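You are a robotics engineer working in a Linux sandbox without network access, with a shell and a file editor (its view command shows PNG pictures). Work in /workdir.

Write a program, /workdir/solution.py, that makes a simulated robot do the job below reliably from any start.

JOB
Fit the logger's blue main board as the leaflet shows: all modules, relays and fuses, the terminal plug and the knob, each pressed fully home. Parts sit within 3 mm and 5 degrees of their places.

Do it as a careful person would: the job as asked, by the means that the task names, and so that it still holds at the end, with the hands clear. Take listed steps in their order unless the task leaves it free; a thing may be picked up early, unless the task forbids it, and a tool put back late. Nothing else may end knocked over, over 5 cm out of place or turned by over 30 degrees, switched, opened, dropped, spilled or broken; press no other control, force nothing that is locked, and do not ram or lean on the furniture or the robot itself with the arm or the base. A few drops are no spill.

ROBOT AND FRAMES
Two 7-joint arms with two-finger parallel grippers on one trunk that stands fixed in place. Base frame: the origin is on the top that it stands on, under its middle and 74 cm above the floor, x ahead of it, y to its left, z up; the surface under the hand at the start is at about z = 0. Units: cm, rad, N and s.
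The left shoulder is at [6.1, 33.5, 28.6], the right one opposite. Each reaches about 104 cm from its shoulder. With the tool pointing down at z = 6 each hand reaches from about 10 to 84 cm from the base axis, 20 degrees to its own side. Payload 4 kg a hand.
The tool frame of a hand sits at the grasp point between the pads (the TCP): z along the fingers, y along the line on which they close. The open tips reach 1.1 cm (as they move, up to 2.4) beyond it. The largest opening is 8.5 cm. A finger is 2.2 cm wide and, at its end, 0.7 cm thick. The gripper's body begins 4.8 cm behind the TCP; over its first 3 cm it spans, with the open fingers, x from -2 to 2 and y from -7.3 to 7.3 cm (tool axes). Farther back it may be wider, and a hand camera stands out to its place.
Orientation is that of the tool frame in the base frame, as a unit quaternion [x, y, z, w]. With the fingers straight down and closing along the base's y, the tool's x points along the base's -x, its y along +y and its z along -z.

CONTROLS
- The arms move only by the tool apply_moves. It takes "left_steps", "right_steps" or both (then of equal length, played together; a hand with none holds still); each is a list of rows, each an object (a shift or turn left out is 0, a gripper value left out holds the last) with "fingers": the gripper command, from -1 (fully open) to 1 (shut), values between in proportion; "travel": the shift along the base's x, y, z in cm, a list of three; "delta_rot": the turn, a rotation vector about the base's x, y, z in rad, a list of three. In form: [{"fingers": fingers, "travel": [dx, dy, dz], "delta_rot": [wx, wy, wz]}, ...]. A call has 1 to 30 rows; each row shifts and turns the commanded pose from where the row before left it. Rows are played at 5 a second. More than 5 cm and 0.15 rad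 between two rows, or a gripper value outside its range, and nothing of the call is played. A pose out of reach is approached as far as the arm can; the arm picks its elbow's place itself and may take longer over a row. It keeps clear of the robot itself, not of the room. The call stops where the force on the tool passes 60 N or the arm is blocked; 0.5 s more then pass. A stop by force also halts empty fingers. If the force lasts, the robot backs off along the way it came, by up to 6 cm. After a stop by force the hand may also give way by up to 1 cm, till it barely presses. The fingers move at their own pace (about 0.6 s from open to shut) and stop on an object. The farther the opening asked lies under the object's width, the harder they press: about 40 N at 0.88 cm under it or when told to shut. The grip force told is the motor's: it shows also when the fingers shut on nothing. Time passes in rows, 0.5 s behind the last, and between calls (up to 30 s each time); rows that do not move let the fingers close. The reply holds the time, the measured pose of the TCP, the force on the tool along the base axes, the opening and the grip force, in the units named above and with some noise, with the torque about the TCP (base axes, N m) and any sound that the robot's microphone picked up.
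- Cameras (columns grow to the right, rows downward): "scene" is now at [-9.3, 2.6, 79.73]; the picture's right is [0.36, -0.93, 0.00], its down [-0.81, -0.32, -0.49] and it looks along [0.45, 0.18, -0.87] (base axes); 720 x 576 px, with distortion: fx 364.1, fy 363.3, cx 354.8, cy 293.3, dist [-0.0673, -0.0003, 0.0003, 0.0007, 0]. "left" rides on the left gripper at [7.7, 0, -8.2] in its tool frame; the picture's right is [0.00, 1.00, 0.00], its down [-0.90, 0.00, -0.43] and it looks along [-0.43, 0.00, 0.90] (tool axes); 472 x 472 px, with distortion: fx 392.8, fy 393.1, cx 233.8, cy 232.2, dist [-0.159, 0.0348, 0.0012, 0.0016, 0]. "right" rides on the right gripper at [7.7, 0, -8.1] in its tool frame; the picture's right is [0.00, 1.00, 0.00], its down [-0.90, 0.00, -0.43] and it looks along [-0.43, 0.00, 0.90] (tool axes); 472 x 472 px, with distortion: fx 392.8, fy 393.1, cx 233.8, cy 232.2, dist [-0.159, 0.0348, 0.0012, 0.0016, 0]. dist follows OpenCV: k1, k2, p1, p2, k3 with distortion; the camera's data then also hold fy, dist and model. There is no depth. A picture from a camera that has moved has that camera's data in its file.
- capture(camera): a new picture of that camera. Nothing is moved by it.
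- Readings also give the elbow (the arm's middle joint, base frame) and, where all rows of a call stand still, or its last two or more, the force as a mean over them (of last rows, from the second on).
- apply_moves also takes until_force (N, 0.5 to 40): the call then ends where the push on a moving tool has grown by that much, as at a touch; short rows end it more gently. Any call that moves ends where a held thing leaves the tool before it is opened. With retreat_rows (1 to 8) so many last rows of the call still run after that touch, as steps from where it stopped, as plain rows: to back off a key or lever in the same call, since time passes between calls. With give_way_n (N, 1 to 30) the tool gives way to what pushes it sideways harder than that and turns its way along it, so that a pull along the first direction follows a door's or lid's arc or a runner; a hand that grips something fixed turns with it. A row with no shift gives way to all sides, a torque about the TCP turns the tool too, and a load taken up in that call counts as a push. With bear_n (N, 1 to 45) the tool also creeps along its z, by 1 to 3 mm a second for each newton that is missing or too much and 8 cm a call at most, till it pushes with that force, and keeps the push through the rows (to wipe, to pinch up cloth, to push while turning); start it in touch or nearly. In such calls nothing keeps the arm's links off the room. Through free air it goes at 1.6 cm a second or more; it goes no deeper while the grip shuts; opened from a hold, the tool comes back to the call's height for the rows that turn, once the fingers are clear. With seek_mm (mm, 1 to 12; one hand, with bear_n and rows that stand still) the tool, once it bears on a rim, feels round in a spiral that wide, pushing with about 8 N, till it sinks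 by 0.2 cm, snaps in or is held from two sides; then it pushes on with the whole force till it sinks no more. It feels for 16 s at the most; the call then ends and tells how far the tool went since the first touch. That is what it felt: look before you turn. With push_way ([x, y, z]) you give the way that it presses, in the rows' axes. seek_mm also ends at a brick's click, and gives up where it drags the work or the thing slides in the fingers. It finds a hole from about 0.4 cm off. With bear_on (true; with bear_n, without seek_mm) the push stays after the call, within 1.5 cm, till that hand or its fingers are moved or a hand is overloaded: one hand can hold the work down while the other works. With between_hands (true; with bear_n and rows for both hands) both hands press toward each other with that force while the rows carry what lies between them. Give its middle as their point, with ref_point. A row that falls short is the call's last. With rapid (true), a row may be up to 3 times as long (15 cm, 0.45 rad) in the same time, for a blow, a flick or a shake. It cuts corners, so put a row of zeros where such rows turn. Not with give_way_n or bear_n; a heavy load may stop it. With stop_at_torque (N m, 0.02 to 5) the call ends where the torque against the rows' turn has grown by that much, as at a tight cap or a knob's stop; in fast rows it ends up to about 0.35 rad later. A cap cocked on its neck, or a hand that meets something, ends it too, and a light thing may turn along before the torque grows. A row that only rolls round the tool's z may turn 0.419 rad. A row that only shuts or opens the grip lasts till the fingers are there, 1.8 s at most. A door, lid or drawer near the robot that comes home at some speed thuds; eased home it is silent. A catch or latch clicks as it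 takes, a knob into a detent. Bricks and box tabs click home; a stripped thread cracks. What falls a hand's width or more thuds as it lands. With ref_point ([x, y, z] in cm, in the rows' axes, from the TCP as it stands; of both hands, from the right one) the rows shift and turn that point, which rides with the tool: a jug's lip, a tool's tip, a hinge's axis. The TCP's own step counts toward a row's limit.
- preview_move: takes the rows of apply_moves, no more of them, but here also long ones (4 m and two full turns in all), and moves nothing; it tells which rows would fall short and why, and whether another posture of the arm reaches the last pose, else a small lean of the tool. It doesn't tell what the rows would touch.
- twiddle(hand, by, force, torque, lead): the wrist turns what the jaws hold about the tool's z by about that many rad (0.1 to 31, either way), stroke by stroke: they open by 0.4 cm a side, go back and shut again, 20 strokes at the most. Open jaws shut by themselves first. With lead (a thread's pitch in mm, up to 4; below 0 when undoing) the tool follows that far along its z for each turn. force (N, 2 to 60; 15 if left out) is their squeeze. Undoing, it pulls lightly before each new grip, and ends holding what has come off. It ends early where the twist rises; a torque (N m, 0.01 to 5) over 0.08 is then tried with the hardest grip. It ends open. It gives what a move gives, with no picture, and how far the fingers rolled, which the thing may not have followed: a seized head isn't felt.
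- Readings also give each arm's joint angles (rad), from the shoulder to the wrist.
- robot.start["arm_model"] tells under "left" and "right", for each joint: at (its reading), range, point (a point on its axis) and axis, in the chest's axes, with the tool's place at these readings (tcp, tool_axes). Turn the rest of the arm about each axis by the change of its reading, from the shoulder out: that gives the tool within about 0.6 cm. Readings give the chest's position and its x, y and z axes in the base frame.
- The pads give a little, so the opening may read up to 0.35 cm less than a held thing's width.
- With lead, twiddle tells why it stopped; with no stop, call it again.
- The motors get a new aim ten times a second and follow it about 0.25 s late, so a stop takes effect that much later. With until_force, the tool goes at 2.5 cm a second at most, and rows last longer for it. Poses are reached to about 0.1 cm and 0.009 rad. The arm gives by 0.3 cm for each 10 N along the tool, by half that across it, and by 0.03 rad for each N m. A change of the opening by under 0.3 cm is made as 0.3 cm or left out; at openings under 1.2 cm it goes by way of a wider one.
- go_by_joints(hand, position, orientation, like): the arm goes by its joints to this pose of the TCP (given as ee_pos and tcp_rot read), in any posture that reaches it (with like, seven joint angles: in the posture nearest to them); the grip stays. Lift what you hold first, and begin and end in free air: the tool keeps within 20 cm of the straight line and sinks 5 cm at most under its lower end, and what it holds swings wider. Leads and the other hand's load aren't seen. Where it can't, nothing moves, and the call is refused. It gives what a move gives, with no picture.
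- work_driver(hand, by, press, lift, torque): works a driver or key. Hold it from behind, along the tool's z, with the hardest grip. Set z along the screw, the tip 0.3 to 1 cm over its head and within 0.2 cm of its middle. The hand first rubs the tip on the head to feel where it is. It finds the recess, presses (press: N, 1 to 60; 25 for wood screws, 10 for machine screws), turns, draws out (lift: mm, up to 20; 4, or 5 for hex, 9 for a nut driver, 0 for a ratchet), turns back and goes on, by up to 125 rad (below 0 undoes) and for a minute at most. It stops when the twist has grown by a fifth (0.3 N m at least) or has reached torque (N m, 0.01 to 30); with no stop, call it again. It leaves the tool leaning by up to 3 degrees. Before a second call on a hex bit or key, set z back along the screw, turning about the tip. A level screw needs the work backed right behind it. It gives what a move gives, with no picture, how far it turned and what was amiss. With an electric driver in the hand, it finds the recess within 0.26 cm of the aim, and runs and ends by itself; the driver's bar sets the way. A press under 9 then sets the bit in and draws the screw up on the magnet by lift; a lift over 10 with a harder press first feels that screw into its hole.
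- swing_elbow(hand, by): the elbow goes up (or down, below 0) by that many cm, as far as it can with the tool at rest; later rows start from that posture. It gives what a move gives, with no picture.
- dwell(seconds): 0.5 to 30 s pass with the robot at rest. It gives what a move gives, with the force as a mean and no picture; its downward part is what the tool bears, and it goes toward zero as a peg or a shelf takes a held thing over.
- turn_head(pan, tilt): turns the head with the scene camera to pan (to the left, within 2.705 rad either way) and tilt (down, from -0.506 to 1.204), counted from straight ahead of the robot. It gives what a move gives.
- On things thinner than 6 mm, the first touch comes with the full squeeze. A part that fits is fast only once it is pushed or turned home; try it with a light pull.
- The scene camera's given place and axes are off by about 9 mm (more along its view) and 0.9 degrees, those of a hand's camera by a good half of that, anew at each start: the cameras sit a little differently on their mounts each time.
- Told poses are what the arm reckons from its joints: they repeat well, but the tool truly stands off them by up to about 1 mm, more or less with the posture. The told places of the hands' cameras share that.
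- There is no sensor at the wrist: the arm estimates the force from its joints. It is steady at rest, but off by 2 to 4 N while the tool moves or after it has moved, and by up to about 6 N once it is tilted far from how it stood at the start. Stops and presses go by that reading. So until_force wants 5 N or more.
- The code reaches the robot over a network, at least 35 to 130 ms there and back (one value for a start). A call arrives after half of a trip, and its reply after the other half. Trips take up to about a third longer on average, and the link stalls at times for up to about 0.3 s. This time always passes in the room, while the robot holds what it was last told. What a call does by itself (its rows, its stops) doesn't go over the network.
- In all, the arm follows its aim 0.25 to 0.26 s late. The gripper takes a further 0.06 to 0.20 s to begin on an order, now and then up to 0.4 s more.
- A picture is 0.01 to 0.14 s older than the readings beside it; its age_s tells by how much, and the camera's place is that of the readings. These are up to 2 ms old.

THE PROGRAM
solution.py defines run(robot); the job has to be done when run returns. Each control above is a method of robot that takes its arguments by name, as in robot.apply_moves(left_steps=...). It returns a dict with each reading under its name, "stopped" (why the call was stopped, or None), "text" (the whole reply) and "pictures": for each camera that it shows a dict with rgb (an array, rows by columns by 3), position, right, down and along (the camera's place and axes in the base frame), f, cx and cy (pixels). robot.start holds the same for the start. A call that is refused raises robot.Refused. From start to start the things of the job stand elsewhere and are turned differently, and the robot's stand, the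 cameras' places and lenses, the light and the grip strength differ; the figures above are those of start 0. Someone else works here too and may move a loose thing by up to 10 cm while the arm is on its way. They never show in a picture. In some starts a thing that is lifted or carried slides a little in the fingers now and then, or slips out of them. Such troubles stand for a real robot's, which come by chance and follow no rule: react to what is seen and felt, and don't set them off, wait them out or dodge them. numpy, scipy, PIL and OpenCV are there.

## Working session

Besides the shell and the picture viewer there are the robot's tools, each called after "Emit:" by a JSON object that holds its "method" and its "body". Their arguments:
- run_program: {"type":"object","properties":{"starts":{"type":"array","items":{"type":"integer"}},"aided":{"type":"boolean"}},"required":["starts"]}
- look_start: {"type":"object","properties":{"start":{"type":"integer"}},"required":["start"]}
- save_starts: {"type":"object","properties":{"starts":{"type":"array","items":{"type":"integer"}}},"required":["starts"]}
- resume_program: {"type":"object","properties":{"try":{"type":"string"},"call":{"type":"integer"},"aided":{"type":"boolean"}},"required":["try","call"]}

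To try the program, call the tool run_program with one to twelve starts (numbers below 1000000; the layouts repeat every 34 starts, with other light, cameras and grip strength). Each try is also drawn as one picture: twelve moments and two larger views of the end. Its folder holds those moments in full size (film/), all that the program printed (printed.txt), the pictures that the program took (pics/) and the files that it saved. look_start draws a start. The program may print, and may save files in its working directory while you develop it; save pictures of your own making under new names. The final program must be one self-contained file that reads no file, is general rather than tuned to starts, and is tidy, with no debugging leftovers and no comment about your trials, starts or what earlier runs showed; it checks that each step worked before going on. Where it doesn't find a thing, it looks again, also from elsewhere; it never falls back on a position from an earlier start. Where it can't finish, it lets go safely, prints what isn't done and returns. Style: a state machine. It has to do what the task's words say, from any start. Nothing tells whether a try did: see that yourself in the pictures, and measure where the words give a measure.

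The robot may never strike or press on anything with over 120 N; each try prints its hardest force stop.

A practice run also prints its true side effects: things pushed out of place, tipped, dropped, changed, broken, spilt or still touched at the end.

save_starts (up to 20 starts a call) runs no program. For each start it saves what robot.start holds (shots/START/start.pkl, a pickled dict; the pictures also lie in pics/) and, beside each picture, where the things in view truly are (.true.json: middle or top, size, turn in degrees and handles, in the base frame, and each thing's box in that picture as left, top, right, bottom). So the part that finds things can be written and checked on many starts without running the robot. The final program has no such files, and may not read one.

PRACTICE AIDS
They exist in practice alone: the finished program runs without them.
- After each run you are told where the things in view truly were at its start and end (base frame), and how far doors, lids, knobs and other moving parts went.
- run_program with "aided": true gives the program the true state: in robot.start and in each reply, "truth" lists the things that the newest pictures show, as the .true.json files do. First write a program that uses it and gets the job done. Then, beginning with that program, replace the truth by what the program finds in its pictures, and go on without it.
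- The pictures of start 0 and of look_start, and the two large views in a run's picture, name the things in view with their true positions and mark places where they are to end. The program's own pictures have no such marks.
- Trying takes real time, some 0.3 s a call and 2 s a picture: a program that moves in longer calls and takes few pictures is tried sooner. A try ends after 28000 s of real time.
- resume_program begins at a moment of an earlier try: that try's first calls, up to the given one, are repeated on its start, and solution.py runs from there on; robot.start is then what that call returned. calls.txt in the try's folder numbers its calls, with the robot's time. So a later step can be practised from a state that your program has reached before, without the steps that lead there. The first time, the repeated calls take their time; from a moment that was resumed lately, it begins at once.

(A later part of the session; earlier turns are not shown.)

```bash
cd /workdir; cat src/20_things.py src/30_vision.py
```

```text
# ---------------------------------------------------------------------------- the things of the job
# A part's frame has the board's axes when it is fitted, with the origin under its tongues.

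TONGUE, DECK, SOCKET_TOP = 0.8, 1.8, 2.7
CARD_TOP = TONGUE + 0.16
HALF_TURN = flat_pose(0, 0, np.pi)

# Keyed pairs of tongues: half their spacing, the length of the one at +y, the length of the other.
KEYS = {"display": (1.35, 4.1, 2.4), "controller": (1.2, 4.8, 3.3), "driver": (1.45, 2.6, 1.6),
        "shunt": (1.05, 2.0, 1.1), "relay": (0.64, 2.0, 1.2)}
PLUG_TONGUES = ((-0.56, 0.97), (0.76, 0.57))
PLUG_POLES = (-0.85, -0.283, 0.283, 0.85)

# The leaflet's steps in their order: the kind of part and its place on the board.
STEPS = (("display", -6.2, 3.8), ("controller", -6.6, -1.4), ("driver", 1.4, 3.8), ("shunt", 0.8, -1.4),
         ("relay", 7.2, 4.2), ("relay", 7.2, -0.2), ("red fuse", -8.6, -5.4), ("blue fuse", -4.6, -5.4),
         ("plug", 0.8, -5.3), ("knob", 7.6, -4.4))


def decal(paint, x, y, length, depth, height):
    return block(paint, x, y, length, depth, height - 0.01, height + 0.003)


def socket(paint, x, y, length, depth, low, high, rim):
    return [block(paint, x, y, length, depth, low, high),
            decal("hole", x, y, length - 2 * rim, depth - 2 * rim, high)]


def tongues(name):
    spacing, *lengths = KEYS[name]
    return [block("black", 0, y, length, 0.44, 0, TONGUE) for y, length in zip((spacing, -spacing), lengths)]


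def module(name, paint, length, depth, *fittings):
    spacing, *lengths = KEYS[name]
    pins = [decal("solder", 0, y, row - 0.1, 0.15, CARD_TOP) for y, row in zip((spacing, -spacing), lengths)]
    return Model([*tongues(name), block(paint, 0, 0, length, depth, TONGUE, CARD_TOP), *pins, *fittings])


def fuse(paint):
    return Model([*(block("steel", x, 0, 0.52, 0.07, 0, 0.65) for x in (-0.46, 0.46)),
                  block(paint, 0, 0, 1.85, 0.41, 0.65, 1.7), block(paint, 0, 0, 1.92, 0.47, 1.7, 1.9)], 0.08)


def main_board():
    pieces = [block("steel", 0, 0, 24.4, 15.4, 0, 0.6), block("board", 0, 0, 22.0, 13.4, DECK - 0.16, DECK)]
    pieces += [drum("steel", x, y, 0.52, DECK, DECK + 0.12, 3) for x in (-10.52, 10.52) for y in (-6.22, 6.22)]
    for name, x, y in STEPS:
        if name in KEYS:
            spacing, *lengths = KEYS[name]
            for side, length in zip((spacing, -spacing), lengths):
                pieces += socket("black", x, y + side, length + 0.48, 0.93, DECK, SOCKET_TOP, 0.18)
        elif name == "plug":
            for side, length in PLUG_TONGUES:
                pieces += socket("green", x + side, y, length + 0.44, 1.22, DECK, SOCKET_TOP, 0.14)
        elif name == "knob":
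            pieces += [block("steel", x, y, 1.3, 1.3, DECK, 2.48), drum("steel", x, y, 0.6, 2.48, 4.3, 3)]
        else:
            pieces += socket("white", x, y, 2.06, 0.75, DECK, SOCKET_TOP, 0.28)
    return Model(pieces, 0.25)


def clasp(axis, x, y, length, depth, low, high, dislike=0.0, yaw=0.0):
    """A block of a part whose two faces across an axis the pads can hold."""
    half = np.array([length, depth, high - low]) / 2
    order = [(axis + 1) % 3, (axis + 2) % 3, axis]
    return Clasp(pose(turn(EZ * yaw)[:, order], (x, y, (low + high) / 2)), half[order], dislike)


@dataclass
class Clasp:
    """Its frame has z across the two faces; half holds its half sizes in that frame."""
    frame: np.ndarray
    half: np.ndarray
    dislike: float

    @property
    def width(self):
        return 2 * self.half[2]


class Kind:
    """A kind of thing. Twins are the turns that change nothing, the double is one that is easily mistaken.

    Its origin is at the height home when it is fitted, and lead above that when it first meets its socket.
    The margin is what the fingers keep from everything else while they hold it.
    """

    def __init__(self, model, clasps=(), symmetry=1, double=EZ, home=2.0, lead=0.7, margin=0.17):
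        self.model, self.clasps, self.home, self.lead, self.margin = model, clasps, home, lead, margin
        self.double = None if double is None else nudge(np.r_[0, 0, 0, double * np.pi], model.middle)
        self.twins = [flat_pose(0, 0, 2 * np.pi * k / symmetry) for k in range(symmetry)]
        self.sides = []
        for up in model.resting_sides():
            if all(up @ twin[:3, :3] @ other < 0.97 for other in self.sides for twin in self.twins):
                self.sides.append(up)
        self.telling = [paint for paint in np.unique(model.paints) if PAINTS[paint] not in DULL_PAINTS]


def module_kind(name, paint, length, depth, fittings, grip_block, dislikes):
    spacing, long, short = KEYS[name]
    clasps = [clasp(axis, *grip_block, dislike) for axis, dislike in enumerate(dislikes)]
    clasps += [clasp(1, 0, 0, short, 2 * spacing + 0.44, 0, TONGUE, 1.0),
               clasp(0, 0, spacing, long, 0.44, 0, TONGUE, 1.5)]
    return Kind(module(name, paint, length, depth, *fittings), clasps)


def fuse_kind(paint):
    clasps = [*(clasp(axis, 0, 0, 1.9, 0.44, 0.65, 1.9) for axis in (0, 1)), clasp(2, 0, 0, 1.9, 0.44, 0, 1.9, 3.0)]
    return Kind(fuse(paint), clasps, symmetry=2, double=None, home=2.1, lead=0.6, margin=0.06)


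BOARD = main_board()
KINDS = {
    "display": module_kind(
        "display", "laminate", 8.0, 3.6,
        [block("black", 0, 0, 7.08, 2.36, CARD_TOP, 1.86), decal("screen", 0, 0, 6.42, 1.53, 1.86)],
        (0, 0, 7.08, 2.36, CARD_TOP, 1.86), (1.0, 0.0)),
    "controller": module_kind(
        "controller", "pine", 6.2, 3.0,
        [block("steel", -0.6, 0, 3.0, 1.7, CARD_TOP, 1.75), block("steel", 2.68, 0, 0.84, 0.9, CARD_TOP, 1.28),
         drum("red", -2.63, 0.29, 0.38, CARD_TOP, 1.17, 2)],
        (-0.6, 0, 3.0, 1.7, CARD_TOP, 1.75), (1.0, 0.0)),
    "driver": module_kind(
        "driver", "wine", 3.6, 3.6,
        [block("black", -0.39, 0, 2.2, 2.0, CARD_TOP, 1.25),
         *(block("black", -1.415 + 0.41 * k, 0, 0.15, 2.0, 1.25, 2.68) for k in range(6)),
         *(drum("navy", 1.25, y, 0.77, CARD_TOP, 2.02, 3) for y in (-0.49, 0.49)),
         *(drum("steel", 1.25, y, 0.57, 2.01, 2.04, 3) for y in (-0.49, 0.49))],
        (-0.39, 0, 2.2, 2.0, CARD_TOP, 2.68), (1.0, 0.0)),
    "shunt": module_kind(
        "shunt", "violet", 3.0, 2.8, [block("white", -0.2, 0, 2.2, 1.2, CARD_TOP, 1.95)],
        (-0.2, 0, 2.2, 1.2, CARD_TOP, 1.95), (0.0, 0.8)),
    "relay": Kind(
        Model([*tongues("relay"), block("black", 0, 0, 2.78, 2.16, TONGUE, 1.2),
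               block("orange", 0, 0, 2.78, 2.16, 1.2, 3.87), decal("white", 0, 0.67, 1.7, 0.36, 3.87)]),
        [*(clasp(axis, 0, 0, 2.78, 2.16, TONGUE, 3.87) for axis in (0, 1)), clasp(2, 0, 0, 1.2, 1.7, 0, 3.87, 2.0)]),
    "red fuse": fuse_kind("red"),
    "blue fuse": fuse_kind("blue"),
    "plug": Kind(
        Model([*(block("green", x, 0, length, 0.79, 0, TONGUE) for x, length in PLUG_TONGUES),
               block("green", 0, 0, 2.39, 1.47, TONGUE, 2.27),
               *(drum("steel", x, 0.18, 0.36, 2.26, 2.285, 2) for x in PLUG_POLES),
               *(block("black", x, -0.732, 0.32, 0.013, 1.25, 1.6) for x in PLUG_POLES)], 0.1),
        [*(clasp(axis, 0, 0, 2.39, 1.47, TONGUE, 2.27) for axis in (0, 1)), clasp(2, 0, 0, 2.0, 0.79, 0, 2.27, 2.0)]),
    "knob": Kind(
        Model([drum("mirror", 0, 0, 2.0, 0, 1.65, 6), drum("steel", 0, 0, 1.93, 1.65, 1.68, 6),
               drum("hole", 0, 0, 0.65, -0.003, 0.01, 2)], 0.1),
        [clasp(1, 0, 0, 0.6, 2.02, 0, 1.68, 0.0, yaw) for yaw in np.arange(6) * np.pi / 6],
        symmetry=12, double=EX, home=3.0, lead=1.3),
    "stand": Kind(
        Model([block("grey", 0, 0, 4.4, 7.58, 0, 0.3),
               *(piece for y in (-2, 2) for piece in socket("grey", 0, y, 2.15, 0.85, 0.3, 1.2, 0.3))], 0.2),
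        symmetry=2, double=None),
}
BOARD_KIND = Kind(BOARD)
BOARD_KIND.sides, BOARD_KIND.telling = [EZ], [PAINTS.index("board")]
FUSES = (KINDS["red fuse"], KINDS["blue fuse"])
# ---------------------------------------------------------------------------- pictures and edge fitting

class Picture:
    """A picture with its camera; blind (boxes) and limbs (balls) hide what lies behind them."""

    def __init__(self, data, mount=np.eye(4), gain=None, blind=Boxes(), limbs=()):
        axes = Rotation.from_matrix(np.array([data["right"], data["down"], data["along"]]).T).as_matrix()
        self.told = pose(axes, data["position"])
        self.pose = self.told @ mount
        self.focal = np.array([data["f"], data.get("fy", data["f"])])
        self.centre = np.array([data["cx"], data["cy"]])
        self.lens = np.array(data.get("dist", np.zeros(5)), float)
        self.blind, self.limbs = blind, limbs
        rgb = np.asarray(data["rgb"], np.float32)
        self.size = np.array(rgb.shape[1::-1])
        self.gain = self.balance(rgb, gain)
        self.rgb = rgb * self.gain
        self.smooth = cv2.GaussianBlur(self.rgb, (0, 0), 0.6)

    @staticmethod
    def balance(rgb, before):
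        """Gains that give the mat its standard colour."""
        small = cv2.resize(rgb, None, fx=0.25, fy=0.25, interpolation=cv2.INTER_AREA).reshape(-1, 3) + 1
        green_red, green_blue = small[:, 1] / small[:, 0], small[:, 1] / small[:, 2]
        mat = (green_red > 1.15) & (green_red < 2.0) & (green_blue > 1.1) & (green_blue < 2.0) & (small[:, 1] > 35)
        if before is not None and mat.mean() < 0.12:
            return before
        return PALETTE[0] / np.median(small[mat] if mat.any() else small, axis=0)

    def behind(self, *boxes):
        """The same picture with more of it hidden."""
        other = copy.copy(self)
        other.blind = Boxes.join([self.blind, *boxes])
        return other

    @property
    def eye(self):
        return self.pose[:3, 3]

    def project(self, points):
        local = (points - self.eye) @ self.pose[:3, :3]
        x, y = np.moveaxis(local[..., :2] / np.maximum(local[..., 2:], 0.5), -1, 0).clip(-1.5, 1.5)
        k1, k2, p1, p2, k3 = self.lens
        r = x * x + y * y
        radial = 1 + r * (k1 + r * (k2 + r * k3))
        bent = np.stack([x * radial + 2 * p1 * x * y + p2 * (r + 2 * x * x),
                         y * radial + 2 * p2 * x * y + p1 * (r + 2 * y * y)], -1)
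        return np.where(local[..., 2:] > 0.5, bent * self.focal + self.centre, -1e3)

    def rays(self, pixels):
        bent = ((np.reshape(pixels, (-1, 1, 2)) - self.centre) / self.focal).astype(np.float64)
        if not len(bent):
            return np.empty((0, 3))
        flat = cv2.undistortPointsIter(bent, np.eye(3), self.lens, None, None, (cv2.TERM_CRITERIA_COUNT, 12, 0))
        return np.c_[flat[:, 0], np.ones(len(flat))] @ self.pose[:3, :3].T

    def on_plane(self, pixels, height=0.0):
        rays = self.rays(pixels)
        return self.eye + rays * ((height - self.eye[2]) / np.minimum(rays[:, 2:], -1e-3))

    def inside(self, pixels, border=0):
        return ((pixels >= border) & (pixels <= self.size - 1 - border)).all(-1)

    def scale(self, point):
        """Pixels per cm at a point."""
        return self.focal[0] / np.linalg.norm(point - self.eye)

    def shows(self, points, border=4):
        points = np.reshape(points, (-1, 3))
        hidden = self.blind.entry(self.eye, points - self.eye).min(1, initial=np.inf) < 1
        return self.inside(self.project(points), border) & ~hidden

    def sample(self, pixels, image=None):
        """Values at a two-dimensional array of pixel places."""
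        return cv2.remap(self.smooth if image is None else image, pixels.astype(np.float32), None,
                         cv2.INTER_CUBIC, borderMode=cv2.BORDER_REPLICATE)


def first_hits(boxes, eye, rays):
    """The box that each ray meets first (-1 for none) and the normal of the face there."""
    entry = boxes.entry(eye, rays)
    index = entry.argmin(1)
    depth = entry[np.arange(len(rays)), index]
    hit = np.isfinite(depth)
    spot = eye + rays * np.where(hit, depth, 0)[:, None] - boxes.middle[index]
    local = np.einsum("ni,nij->nj", spot, boxes.axes[index])
    face = (np.abs(local) - boxes.half[index]).argmax(1)
    rows = np.arange(len(rays))
    normal = boxes.axes[index, :, face] * np.sign(local[rows, face])[:, None]
    return np.where(hit, index, -1), normal


def shaded(model, index, normal, backdrop):
    """The colours of a model's faces under light from above; index -1 stands for the backdrop."""
    paints = np.r_[model.paints, PAINTS.index(backdrop or "mat")]
    return PALETTE[paints[index]] * np.where(index < 0, 1, 0.5 + 0.5 * normal[:, 2].clip(-0.3, 1))[:, None]


@dataclass
class Edges:
    """Edge points of a model, and how far across each the picture shows its edge."""
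    points: np.ndarray
    slope: np.ndarray
    offset: np.ndarray
    weight: np.ndarray
    index: np.ndarray


def measure_edges(picture, model, place, reach, backdrop="mat"):
    """Looks for the model's visible edges within reach (pixels) of where its place puts them."""
    points = carry(place, model.points)
    boxes = model.boxes.moved(place)
    index = np.nonzero(picture.shows(points, reach + 3))[0]
    index = index[boxes.grown(-0.003).entry(picture.eye, points[index] - picture.eye).min(1) > 1]
    points = points[index]
    pixels = picture.project(points)
    jacobian = (picture.project(points[:, None] + 0.01 * np.eye(3)) - pixels[:, None]) / 0.01
    along = np.einsum("ni,nij->nj", model.ways[index] @ place[:3, :3].T, jacobian)
    keep = np.linalg.norm(along, axis=1) > 0.3 * picture.scale(carry(place, model.middle))
    along = unit(along)
    across = along[:, ::-1] * (1, -1)

    (box_a, normal_a), (box_b, normal_b) = (first_hits(boxes, picture.eye, picture.rays(pixels + side * across))
                                            for side in (-1.0, 1.0))
    expected = shaded(model, box_b, normal_b, backdrop) - shaded(model, box_a, normal_a, backdrop)
    outline = (box_a < 0) != (box_b < 0)
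    contrast = np.linalg.norm(expected, axis=1) > 30
    keep &= contrast | outline | ((box_a >= 0) & ((normal_a * normal_b).sum(1) < 0.6))
    if not keep.any():
        return Edges(np.empty((0, 3)), np.empty((0, 3)), *np.empty((3, 0)))
    known = (contrast & ~(outline & (backdrop is None)))[keep]
    pixels, along, across, expected = pixels[keep], along[keep], across[keep], unit(expected[keep])

    steps = np.arange(-reach - 1, reach + 1.01, 0.5)
    line = pixels[:, None] + steps[:, None] * across[:, None]
    profile = sum(picture.sample(line + shift * along[:, None]) for shift in (-1.0, 0.0, 1.0)) / 3
    change = profile[:, 2:] - profile[:, :-2]
    size = np.linalg.norm(change, axis=2)
    agreement = np.einsum("nsc,nc->ns", change, expected) / np.maximum(size, 1e-3)
    liking = np.where(known[:, None], np.clip(0.45 + agreement, 0.05, 1), 0.8)
    merit = np.minimum(size, 12 + 0.15 * size) * liking * np.exp(-(steps[1:-1] / reach) ** 2)
    peaks = (size[:, 1:-1] >= size[:, :-2]) & (size[:, 1:-1] > size[:, 2:])
    best = np.where(peaks, merit[:, 1:-1], 0).argmax(1) + 1
    rows = np.arange(len(best))
    before, top, after = (size[rows, best + k] for k in (-1, 0, 1))
    offset = steps[best + 1] + 0.25 * (after - before) / np.maximum(2 * top - before - after, 1e-3)
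    weight = peaks[rows, best - 1] * np.clip((top - 2.5) / 8, 0, 1) * liking[rows, best]
    weight *= np.where(contrast[keep] | outline[keep], 1, 0.4)
    slope = np.einsum("nij,nj->ni", jacobian[keep], across)
    return Edges(points[keep], slope, np.where(weight > 0, offset, 0), weight, index[keep])


@dataclass
class Fit:
    """A fitted pose; support is the share of the looked-for edge points that lie on an edge."""
    place: np.ndarray
    information: np.ndarray
    support: float
    count: int


def looseness(frame, shifts, turns):
    """The information matrix of a pose known to within these shifts and turns along a frame's axes."""
    axes = np.kron(np.eye(2), frame[:3, :3])
    return axes @ np.diag(np.r_[shifts, turns] ** -2.0) @ axes.T


def fit_pose(pictures, model, place, prior, reaches=(5, 3, 2, 2), backdrop="mat", anchor=None):
    """Moves a model onto its edges in the pictures; prior ties it to the anchor (else to where it began)."""
    anchor = place if anchor is None else anchor
    for reach in reaches:
        middle = carry(place, model.middle)
        found = [measure_edges(picture, model, place, reach, backdrop) for picture in pictures]
        points, slope, offset, weight = (np.concatenate([getattr(edges, name) for edges in found])
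                                         for name in ("points", "slope", "offset", "weight"))
        rows = np.c_[slope, np.cross(points - middle, slope)]
        strayed, step = difference(place, anchor, middle), np.zeros(6)
        for width in reach * np.array([1.0, 0.6, 0.35, 0.25, 0.25]):
            trust = weight / (1 + ((offset - rows @ step) / width) ** 2) ** 2
            information = rows.T @ (rows * trust[:, None])
            step = np.linalg.solve(information + prior, rows.T @ (offset * trust) - prior @ strayed)
        place = nudge(step, middle) @ place
    on_edge = (np.abs(offset - rows @ step) < 0.8) & (weight > 0.1)
    return Fit(place, information, on_edge.sum() / max(len(on_edge), 1), int(on_edge.sum()))


def calibrate(pictures, fits, board, board_prior):
    """The mount of a camera and the pose of the board that agree best with its fits in the pictures."""
    mount, anchor = np.eye(4), board
    mount_prior = looseness(np.eye(4), (0.8, 0.8, 1.5), (0.015, 0.015, 0.015))
    arm_noise = np.diag(np.r_[0.05, 0.05, 0.05, 0.002, 0.002, 0.002] ** 2)
    middle = carry(board, BOARD.middle)
    for _ in range(3):
        normal = np.block([[mount_prior, np.zeros((6, 6))], [np.zeros((6, 6)), board_prior]])
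        pull = normal @ np.r_[difference(np.eye(4), mount), difference(anchor, board, middle)]
        for picture, fit in zip(pictures, fits):
            camera = picture.told @ mount
            rows = np.c_[np.kron(np.eye(2), camera[:3, :3]), -np.eye(6)]
            rows[:3, 3:6] = np.cross(camera[:3, :3].T, middle - camera[:3, 3]).T
            weight = np.linalg.inv(np.linalg.inv(fit.information + np.eye(6)) + arm_noise)
            normal += rows.T @ weight @ rows
            pull += rows.T @ weight @ difference(board, camera @ inverse(picture.pose) @ fit.place, middle)
        step = np.linalg.solve(normal, pull)
        mount, board = mount @ nudge(step[:6]), nudge(step[6:], middle) @ board
    return mount, board
```

```bash
cd /workdir; cat src/35_search.py src/45_room.py
```

```text
# ---------------------------------------------------------------------------- finding things by colour and shape

CODE_LOW, CODE_STEP, CODE_SHAPE = np.array([-1.7, -1.9, 2.0]), np.array([0.045, 0.045, 0.125]), (84, 80, 32)
TELLING = 3.0
BOX_RIM = np.array([p for p in itertools.product((-1, -0.5, 0, 0.5, 1), repeat=3) if np.sum(np.abs(p) == 1) >= 2])


def colour_codes(rgb):
    """Cells of a table over two hues and the brightness."""
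    red, green, blue = np.moveaxis(np.maximum(rgb, 0) + 8, -1, 0)
    place = np.log(np.stack([red / green, blue / green, (red + green + blue) / 3], -1))
    cells = np.rint((place - CODE_LOW) / CODE_STEP).astype(int)
    return np.ravel_multi_index(tuple(np.moveaxis(cells, -1, 0)), CODE_SHAPE, mode="clip")


@lru_cache(None)
def misfit_table(paint):
    """How badly each colour suits a paint that may lie in shade, catch light from the mat or shine."""
    if PAINTS[paint] == "mat":
        looks = [(0.5, 1.5, [0], [0], 0.0), (0.25, 2.0, [0, 6], [0, 0.5], 0.7), (0.04, 0.25, [0], [0, 0.5, 1], 2.0)]
    else:
        brightest = 2.3 if PAINTS[paint] == "steel" else 1.35
        looks = [(0.3, brightest, [0, 5, 10], [0, 0.5], 0.0), (0.1, 2.3, [0, 10, 20, 35], [0, 0.5, 1], 1.5)]
    mirrored = PALETTE[PAINTS.index("board")] if PAINTS[paint] == "mirror" else PALETTE[paint]
    colours = np.unique(np.linspace(PALETTE[paint], mirrored, 20), axis=0)
    table = np.full(CODE_SHAPE, 6.0, np.float32)
    for darkest, brightest, hazes, tints, rarity in looks:
        free = np.ones(CODE_SHAPE, bool)
        shades = np.geomspace(darkest, brightest, 60)[:, None, None] * colours
        for haze, tint in itertools.product(hazes, tints):
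            free.flat[colour_codes(shades * (1 - tint * np.array([0.16, 0, 0.18])) + haze)] = False
        table = np.minimum(table, 0.5 * distance_transform_edt(free, 0.5) ** 2 + rarity)
    return table.astype(np.float32).ravel()


def paint_boxes(image, picture, boxes, values):
    """Draws boxes in their order."""
    rims = boxes.middle[:, None] + (BOX_RIM * boxes.half[:, None]) @ boxes.axes.transpose(0, 2, 1)
    for pixels, value in zip(picture.project(rims), np.broadcast_to(values, len(boxes))):
        pixels = pixels[pixels[:, 0] > -999]
        if len(pixels) > 2:
            cv2.fillConvexPoly(image, cv2.convexHull(np.rint(pixels * 8).astype(np.int32)), int(value), shift=3)


def paint_balls(image, picture, balls, value):
    for ball in balls:
        way = ball[:3] - picture.eye
        if np.linalg.norm(way) > 1.05 * ball[3] and unit(way) @ picture.pose[:3, 2] > 0.2:
            ring = np.array([level(angle) for angle in np.arange(12) * np.pi / 6]) @ lifting(unit(way))
            pixels = picture.project(ball[:3] + ring * ball[3] * 1.1)
            cv2.fillConvexPoly(image, cv2.convexHull(np.rint(pixels[pixels[:, 0] > -999]).astype(np.int32)), value)


def lookup(picture, image, points):
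    """An image's values where points show in the picture, and 0 for points outside it."""
    pixels = np.rint(picture.project(points)).astype(int)
    column, row = np.moveaxis(np.clip(pixels, 0, picture.size - 1), -1, 0)
    return image[row, column] * picture.inside(pixels)


def widened(mask, pixels):
    return cv2.dilate(mask.astype(np.uint8), np.ones((2 * int(pixels) + 1,) * 2, np.uint8)) > 0


class Evidence:
    """Pixel by pixel, how much better a paint explains a picture than the mat and the known things do."""

    def __init__(self, picture, seen, known=()):
        self.picture, self.seen, self.codes, self.maps = picture, seen, colour_codes(picture.smooth), {}
        labels = np.zeros(seen.shape, np.uint8)
        if known:
            boxes = Boxes.join(thing.kind.model.boxes.moved(thing.place) for thing in known)
            paints = np.concatenate([thing.kind.model.paints for thing in known])
            order = np.argsort(boxes.corners()[:, :, 2].max(1), kind="stable")
            paint_boxes(labels, picture, boxes[order], paints[order])
        self.backdrop = np.full(seen.shape, 6.0, np.float32)
        for paint in np.unique(labels):
            there = widened(labels == paint, 2 + 0.15 * picture.scale(picture.on_plane(picture.centre)[0]))
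            self.backdrop[there] = np.minimum(self.backdrop[there], misfit_table(paint)[self.codes[there]])
        self.strange = np.clip(self.backdrop - 2.5, 0, TELLING) * seen

    def of(self, paint):
        if paint not in self.maps:
            self.maps[paint] = np.clip(self.backdrop - misfit_table(paint)[self.codes], -TELLING, TELLING) * self.seen
        return self.maps[paint]

    def of_any(self, paints):
        return np.max([self.of(paint) for paint in paints], axis=0).clip(0)

    def seeds(self, kind, height, count, least=0.5):
        """Where the colours of a kind gather: points at a height."""
        picture = self.picture
        blur = 0.3 * kind.model.radius * picture.scale(picture.on_plane(picture.centre, height)[0])
        heat = cv2.GaussianBlur(self.of_any(kind.telling), (0, 0), max(blur, 1.0))
        for _ in range(count):
            _, top, _, pixel = cv2.minMaxLoc(heat)
            if top < least:
                return
            cv2.circle(heat, pixel, int(3.5 * blur) + 2, 0, -1)
            yield picture.on_plane(np.array(pixel, float), height)[0]

    def judge(self, kind, place):
        """The evidence that a thing at this place explains (cm2), and how well it fills its outline and no more."""
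        model, picture = kind.model, self.picture
        middle = carry(place, model.middle)
        scale = picture.scale(middle)
        reach = 1.3 * (model.radius + 0.7) * scale
        step = max(1, int(reach / 45))
        steps = np.arange(-reach, reach, step)
        pixels = np.rint(picture.project(middle) + np.stack(np.meshgrid(steps, steps), -1)).astype(int)
        entry = model.boxes.moved(place).entry(picture.eye, picture.rays(pixels))
        inside = np.isfinite(entry.min(1)).reshape(pixels.shape[:2])
        paints = model.paints[entry.argmin(1)].reshape(inside.shape)
        at = tuple(np.moveaxis(np.clip(pixels, 0, picture.size - 1)[..., ::-1], -1, 0))
        seen = picture.inside(pixels) & self.seen[at]
        if not (inside & seen).any():
            return Verdict(0.0, -1.0, 0.0)
        gain = sum(self.of(paint)[at][inside & seen & (paints == paint)].sum() for paint in np.unique(model.paints))
        ring = widened(inside, 0.6 * scale / step + 2) & ~widened(inside, 0.15 * scale / step + 1)
        spill = np.where(seen, self.strange[at], 0.5)[ring].mean()
        return Verdict(gain * (step / scale) ** 2, (gain / (inside & seen).sum() - 2 * spill) / TELLING,
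                       seen[inside].mean())


@dataclass
class Verdict:
    gain: float
    quality: float
    in_view: float


class Patch:
    """The evidence round a point on a coarse grid, against which a model is tried in many rotations."""

    def __init__(self, evidence, model, point, cells, slack):
        self.picture, self.model, self.point = evidence.picture, model, point
        self.step = max(1.0, model.radius * self.picture.scale(point) / cells)
        self.centre, self.paints = self.picture.project(point), np.unique(model.paints)
        self.rays = self.picture.rays(self.grid(int(1.25 * cells)))
        self.shifts = self.grid(slack).reshape(-1, 2)
        area, side = self.grid(int(1.25 * cells) + slack).astype(np.float32), 2 * int(1.25 * cells) + 1
        maps = np.stack([cv2.remap(cv2.blur(evidence.of(paint), (int(self.step / 2) * 2 + 1,) * 2), area, None,
                                   cv2.INTER_LINEAR) for paint in self.paints], -1)
        self.windows = np.lib.stride_tricks.sliding_window_view(maps, (side, side), (0, 1)).reshape(len(self.shifts), -1)

    def grid(self, count):
        steps = np.arange(-count, count + 1) * self.step
        return self.centre + np.stack(np.meshgrid(steps, steps), -1)

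    def match(self, rotations):
        """For each rotation the best score and the ray on which the model's middle then lies."""
        stencils = []
        for rotation in rotations:
            entry = self.model.boxes.moved(self.model.placed(rotation, self.point)).entry(self.picture.eye, self.rays)
            paints = np.where(np.isfinite(entry.min(1)), self.model.paints[entry.argmin(1)], -1)
            stencils.append((paints == self.paints[:, None]).ravel())
        scores = np.array(stencils, np.float32) @ self.windows.T * (self.step / self.picture.scale(self.point)) ** 2
        return scores.max(1), unit(self.picture.rays(self.shifts[scores.argmax(1)]))


def crossing(eyes, rays):
    """The point nearest to several lines of sight."""
    across = np.eye(3) - rays[:, :, None] * rays[:, None]
    return np.linalg.solve(across.sum(0), np.einsum("nij,nj->i", across, eyes))


def guesses(views, model, ups, point, count):
    """Likely poses near a point: lying on the table if there is one view, anywhere if there are more."""
    eyes = np.array([view.picture.eye for view in views])

    def best(patches, rotations):
        scores, rays = zip(*(patch.match(rotations) for patch in patches))
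        scores, rays = np.sum(scores, 0), np.array(rays)
        for index in np.argsort(-scores):
            if len(views) > 1:
                yield model.placed(rotations[index], crossing(eyes, rays[:, index]))
            else:
                height, ray = carry(model.laid(rotations[index], 0, 0), model.middle)[2], rays[0, index]
                yield model.laid(rotations[index], *(eyes[0] + ray * (height - eyes[0, 2]) / ray[2])[:2])

    rotations = [turn(EZ * yaw) @ lifting(up) for up in ups for yaw in np.arange(20) * np.pi / 10]
    chosen = []
    for place in best([Patch(view, model, point, 11, 9) for view in views], rotations):
        if all(np.trace(place[:3, :3] @ other[:3, :3].T) < 2.7 for other in chosen):
            chosen.append(place)
        if len(chosen) == count:
            break
    axes = np.eye(3) if len(views) > 1 else [EZ]
    for place in chosen:
        for angle in (0.13, 0.08, 0.04) if len(views) > 1 else (0.11, 0.04):
            patches = [Patch(view, model, carry(place, model.middle), 18, 4) for view in views]
            place = next(best(patches, [turn(np.dot(signs, axes) * angle) @ place[:3, :3]
                                        for signs in itertools.product((0, -1, 1), repeat=len(axes))]))
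        yield place


ON_TABLE = looseness(np.eye(4), (0.5, 0.5, 0.01), (0.001, 0.001, 0.2))
ANYWHERE = looseness(np.eye(4), (0.4, 0.4, 0.4), (0.2, 0.2, 0.2))
ALL_SIDES = np.array([level(2.4 * k) * np.sqrt(1 - z * z) + z * EZ for k, z in enumerate(np.linspace(-0.98, 0.98, 50))])


@dataclass
class Sighting:
    kind: Kind
    fit: Fit
    gain: float
    quality: float

    @property
    def place(self):
        return self.fit.place

    @property
    def merit(self):
        return self.gain * (0.5 + self.fit.support)

    @property
    def score(self):
        """How well colours and edges agree with the model, up to 1."""
        return min((self.quality + self.fit.support) / 2, self.quality + 0.25)


def examine(views, kind, place, prior, reach=0.25, backdrop="mat"):
    """Fits a kind of thing near a place and judges the outcome."""
    pictures = [view.picture for view in views]
    widest = max(3.0, reach * pictures[0].scale(place[:3, 3]))
    fit = fit_pose(pictures, kind.model, place, prior, (widest, 0.6 * widest + 0.8, 2.5, 2), backdrop)
    verdicts = [view.judge(kind, fit.place) for view in views]
    whole = max(verdict.in_view for verdict in verdicts) > 0.6
    quality = np.average([verdict.quality for verdict in verdicts], weights=[v.in_view + 1e-6 for v in verdicts])
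    return Sighting(kind, fit, sum(verdict.gain for verdict in verdicts), quality if whole else -1.0)


def search(views, kind, point, prior, reach=0.25):
    """The best sighting of a kind near a point, resting on the table (one view) or in any pose (more views)."""
    ups, count = (kind.sides, 4) if len(views) == 1 else ([*kind.sides, *ALL_SIDES], 6)
    found = [examine(views, kind, place, prior, reach) for place in guesses(views, kind.model, ups, point, count)]
    return max(found, key=lambda seen: seen.merit)


def fit_held(picture, kind, tool, place, spread):
    """Fits a part between the pads near a place that is known within a spread, and farther off if it has slid."""
    def fit(start, spread, swing, reaches):
        prior = looseness(tool, (spread, 0.06, spread), (0.01, swing, 0.01))
        return fit_pose([picture], kind.model, start, prior, reaches, None)

    near = fit(place, spread, 0.03, (6, 4, 3, 2, 2))
    if near.support > 0.6:
        return near
    pads = carry(tool, (0, 0, 1.5))
    down = unit(tool[:3, 1] * tool[2, 1] - EZ)
    starts = [nudge(np.r_[down * drop + np.cross(down, tool[:3, 1]) * aside, tool[:3, 1] * swing], pads) @ place
              for drop in (-0.3, 0, 0.3, 0.6, 0.9, 1.3) for aside in (-0.3, 0, 0.3) for swing in (-0.4, -0.2, 0, 0.2, 0.4)]
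    rough = sorted((fit(start, 0.15, 0.1, (5,)) for start in starts), key=lambda found: -found.support)
    far = max((fit(found.place, 0.2, 0.1, (5, 3, 2, 2)) for found in rough[:6]), key=lambda found: found.support)
    return far if far.support > near.support + 0.12 and far.count > 0.8 * near.count else near


def differing(model, places, eye, cells=48):
    """Points round a model, the area that each stands for, and the paints seen there for each of its places."""
    middle = carry(places[0], model.middle)
    steps = np.linspace(-model.radius, model.radius, cells)
    points = middle + np.stack(np.meshgrid(steps, steps, [0]), -1).reshape(-1, 3) @ lifting(unit(eye - middle))
    entries = [model.boxes.moved(place).entry(eye, points - eye) for place in places]
    paints = [np.where(np.isfinite(entry.min(1)), model.paints[entry.argmin(1)], -1) for entry in entries]
    return points, (steps[1] - steps[0]) ** 2, paints


def telling_apart(kind, place, eye):
    """How different a thing and its double look from a point."""
    _, area, (own, other) = differing(kind.model, (place, place @ kind.double), eye)
    return area * np.linalg.norm(PALETTE[own.clip(0)] - PALETTE[other.clip(0)], axis=1).clip(0, 120).sum() / 120


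def preference(view, kind, place):
    """How much better a view's colours suit a place than its double, where the two differ (cm2)."""
    picture = view.picture
    points, area, paints = differing(kind.model, (place, place @ kind.double), picture.eye, 120)
    telling = (paints[0] != paints[1]) & lookup(picture, view.seen, points) & picture.shows(points)
    codes, backdrop = (lookup(picture, image, points[telling]) for image in (view.codes, view.backdrop))
    misfits = [np.array([misfit_table(paint)[code] if paint >= 0 else behind
                         for paint, code, behind in zip(shown[telling], codes, backdrop)]) for shown in paints]
    return area * np.clip(misfits[1] - misfits[0], -TELLING, TELLING).sum()


def solder_preference(view, kind, place):
    """The same for the upright display, from the lengths of its two rows of solder dots."""
    picture, (spacing, long, short), total = view.picture, KEYS["display"], 0.0
    along = np.arange(-3.3, 3.3, 0.04)
    zones = [np.abs(along) < short / 2 - 0.1, np.abs(np.abs(along) - (long + short) / 4) < (long - short) / 4 - 0.12,
             np.abs(along) > long / 2 + 0.25]
    for side in (1, -1):
        points = carry(place, [[(x, side * spacing + y, CARD_TOP + 0.03) for x in along] for y in (0, -0.07, 0.07)])
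        free = kind.model.boxes.moved(place).entry(picture.eye, points[0] - picture.eye).min(1) > 1
        if (free & picture.shows(points[0])).mean() > 0.95:
            red = picture.sample(picture.project(points))[..., 0].max(0)
            dotted, doubtful, bare = (red[zone].mean() for zone in zones)
            total += side * np.clip(doubtful - (dotted + bare) / 2, -abs(dotted - bare), abs(dotted - bare)) / 6
    return total


def lead_over_double(views, kind, place, double):
    """How much better the views suit a fitted place than its double, which is fitted too; 1 is a clear lead."""
    judge = solder_preference if kind is KINDS["display"] and place[2, 2] > 0.8 else preference
    return sum(judge(view, kind, place) - judge(view, kind, double) for view in views) / 2
# ---------------------------------------------------------------------------- the room, from the head camera

CELLS = np.stack(np.meshgrid(np.arange(-60.0, 131), np.arange(-115.0, 116), [0.0], indexing="ij"), -1)[:, :, 0]
LEAFLET_FACE = pose(turn(EX * 0.95), (0, -9.65, 0))
LEAFLET = Boxes.of([(-21, 21, 0, 33, -17, 0)]).moved(LEAFLET_FACE)


def mat_mask(picture):
    return misfit_table(PAINTS.index("mat"))[colour_codes(picture.smooth)] < 1.8


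class Table:
    """The rectangle of the mat."""

    def __init__(self, pictures):
        self.pictures = pictures
        mat = np.any([lookup(picture, mat_mask(picture), CELLS) for picture in pictures], axis=0)
        mat = cv2.morphologyEx(mat.astype(np.uint8), cv2.MORPH_OPEN, np.ones((3, 3), np.uint8))
        _, labels, stats, _ = cv2.connectedComponentsWithStats(mat)
        mat = (mat > 0) & (stats[labels, cv2.CC_STAT_AREA] > 120)
        (x, y), size, angle = cv2.minAreaRect(CELLS[mat][:, :2].astype(np.float32))
        self.place, self.half = flat_pose(x, y, np.radians(angle)), np.array(size) / 2 + 0.5

    def inset(self, points):
        """How far inside the table's edges points lie."""
        return (self.half - np.abs(carry(inverse(self.place), points)[..., :2])).min(-1)

    def mask(self, picture, border):
        """The pixels that show the table top."""
        steps = np.stack(np.meshgrid(*(np.arange(2, size, 4.0) for size in picture.size)), -1)
        inset = self.inset(picture.on_plane(steps)).reshape(steps.shape[:2])
        return cv2.resize(inset.clip(-20, 20), tuple(picture.size.tolist())) > border

    def walls(self, leaflet):
        """Each edge counts as a wall, but for the front; a coloured top beyond an edge puts its wall farther off."""
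        spans = []
        for quarter in range(4):
            frame = self.place @ flat_pose(0, 0, quarter * np.pi / 2)
            edge, length = np.roll(self.half, quarter)
            if leaflet is not None and frame[:3, 0] @ leaflet[:3, 1] < -0.7:
                continue
            beyond = carry(frame, [(edge + x, y * length, 0) for x in (10, 14, 18) for y in np.linspace(-0.9, 0.9, 20)])
            tinted = np.any([lookup(picture, np.ptp(picture.smooth, axis=2) > 0.35 * picture.smooth.max(2), beyond)
                             for picture in self.pictures], axis=0)
            edge += 20 * (tinted.mean() > 0.3)
            spans.append(Boxes.of([(edge - 0.5, edge + 50, -200, 200, 0, 200)]).moved(frame))
        return Boxes.join(spans)


def find_leaflet(picture, seen, table, board, before=None):
    """The pose, facing the board, in which the leaflet best covers what is not mat; else the pose before."""
    cover = np.where(mat_mask(picture), -1.0, 1.0).astype(np.float32) * seen
    across, up = np.linspace(-19.5, 19.5, 9), np.linspace(1.5, 31.5, 7)
    face = carry(LEAFLET_FACE, [(x, y, 0) for x in across for y in up])

    def scores(places, gap):
        blurred = cv2.GaussianBlur(cover, (0, 0), 2.5 * gap)
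        inner, outer = (carry(LEAFLET_FACE, [(x, side, 0) for x in across]
                              + [(x * (21 - side), y, 0) for x in (-1, 1) for y in up]) for side in (gap, -gap))
        points, signs = np.vstack([face, inner, outer]), np.repeat((1, 1.5, -1.5), (len(face), len(inner), len(outer)))
        placed = points @ turn(places[:, 2:] * EZ).transpose(0, 2, 1) + places[:, None] * (1, 1, 0)
        return lookup(picture, blurred, placed) @ signs

    if before is None:
        spots = CELLS[::4, ::4][table.inset(CELLS[::4, ::4]) > 6]
        spots = spots[lookup(picture, cover, spots + 13 * EZ) >= 0]
        facing = heading((spots - board[:3, 3]).T) - np.pi / 2
        places = np.vstack([np.c_[spots[:, :2], facing + yaw] for yaw in np.linspace(-1.2, 1.2, 13)])
    else:
        old = np.array([(*before[:2, 3], heading(before[:3, 0]))])
        places = old + list(itertools.product(np.arange(-12, 13, 3), np.arange(-12, 13, 3), (-0.2, 0, 0.2)))
    steps = np.array(list(itertools.product((0, -1, 1), repeat=3))) * (1, 1, 0.05)
    for size, keep in ((2.5, 12), (2.0, 8), (1.5, 6), (1.0, 4), (1.0, 2), (0.5, 1), (0.5, 1), (0.3, 1)):
        best = places[np.argsort(-scores(places, max(size, 0.6)))[:keep]]
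        places = (best[:, None] + size * steps).reshape(-1, 3)
    needed = 30 if before is None else max(30, scores(old, 1.0)[0] + 20)
    return flat_pose(*best[0]) if scores(best, 1.0)[0] > needed else before
```

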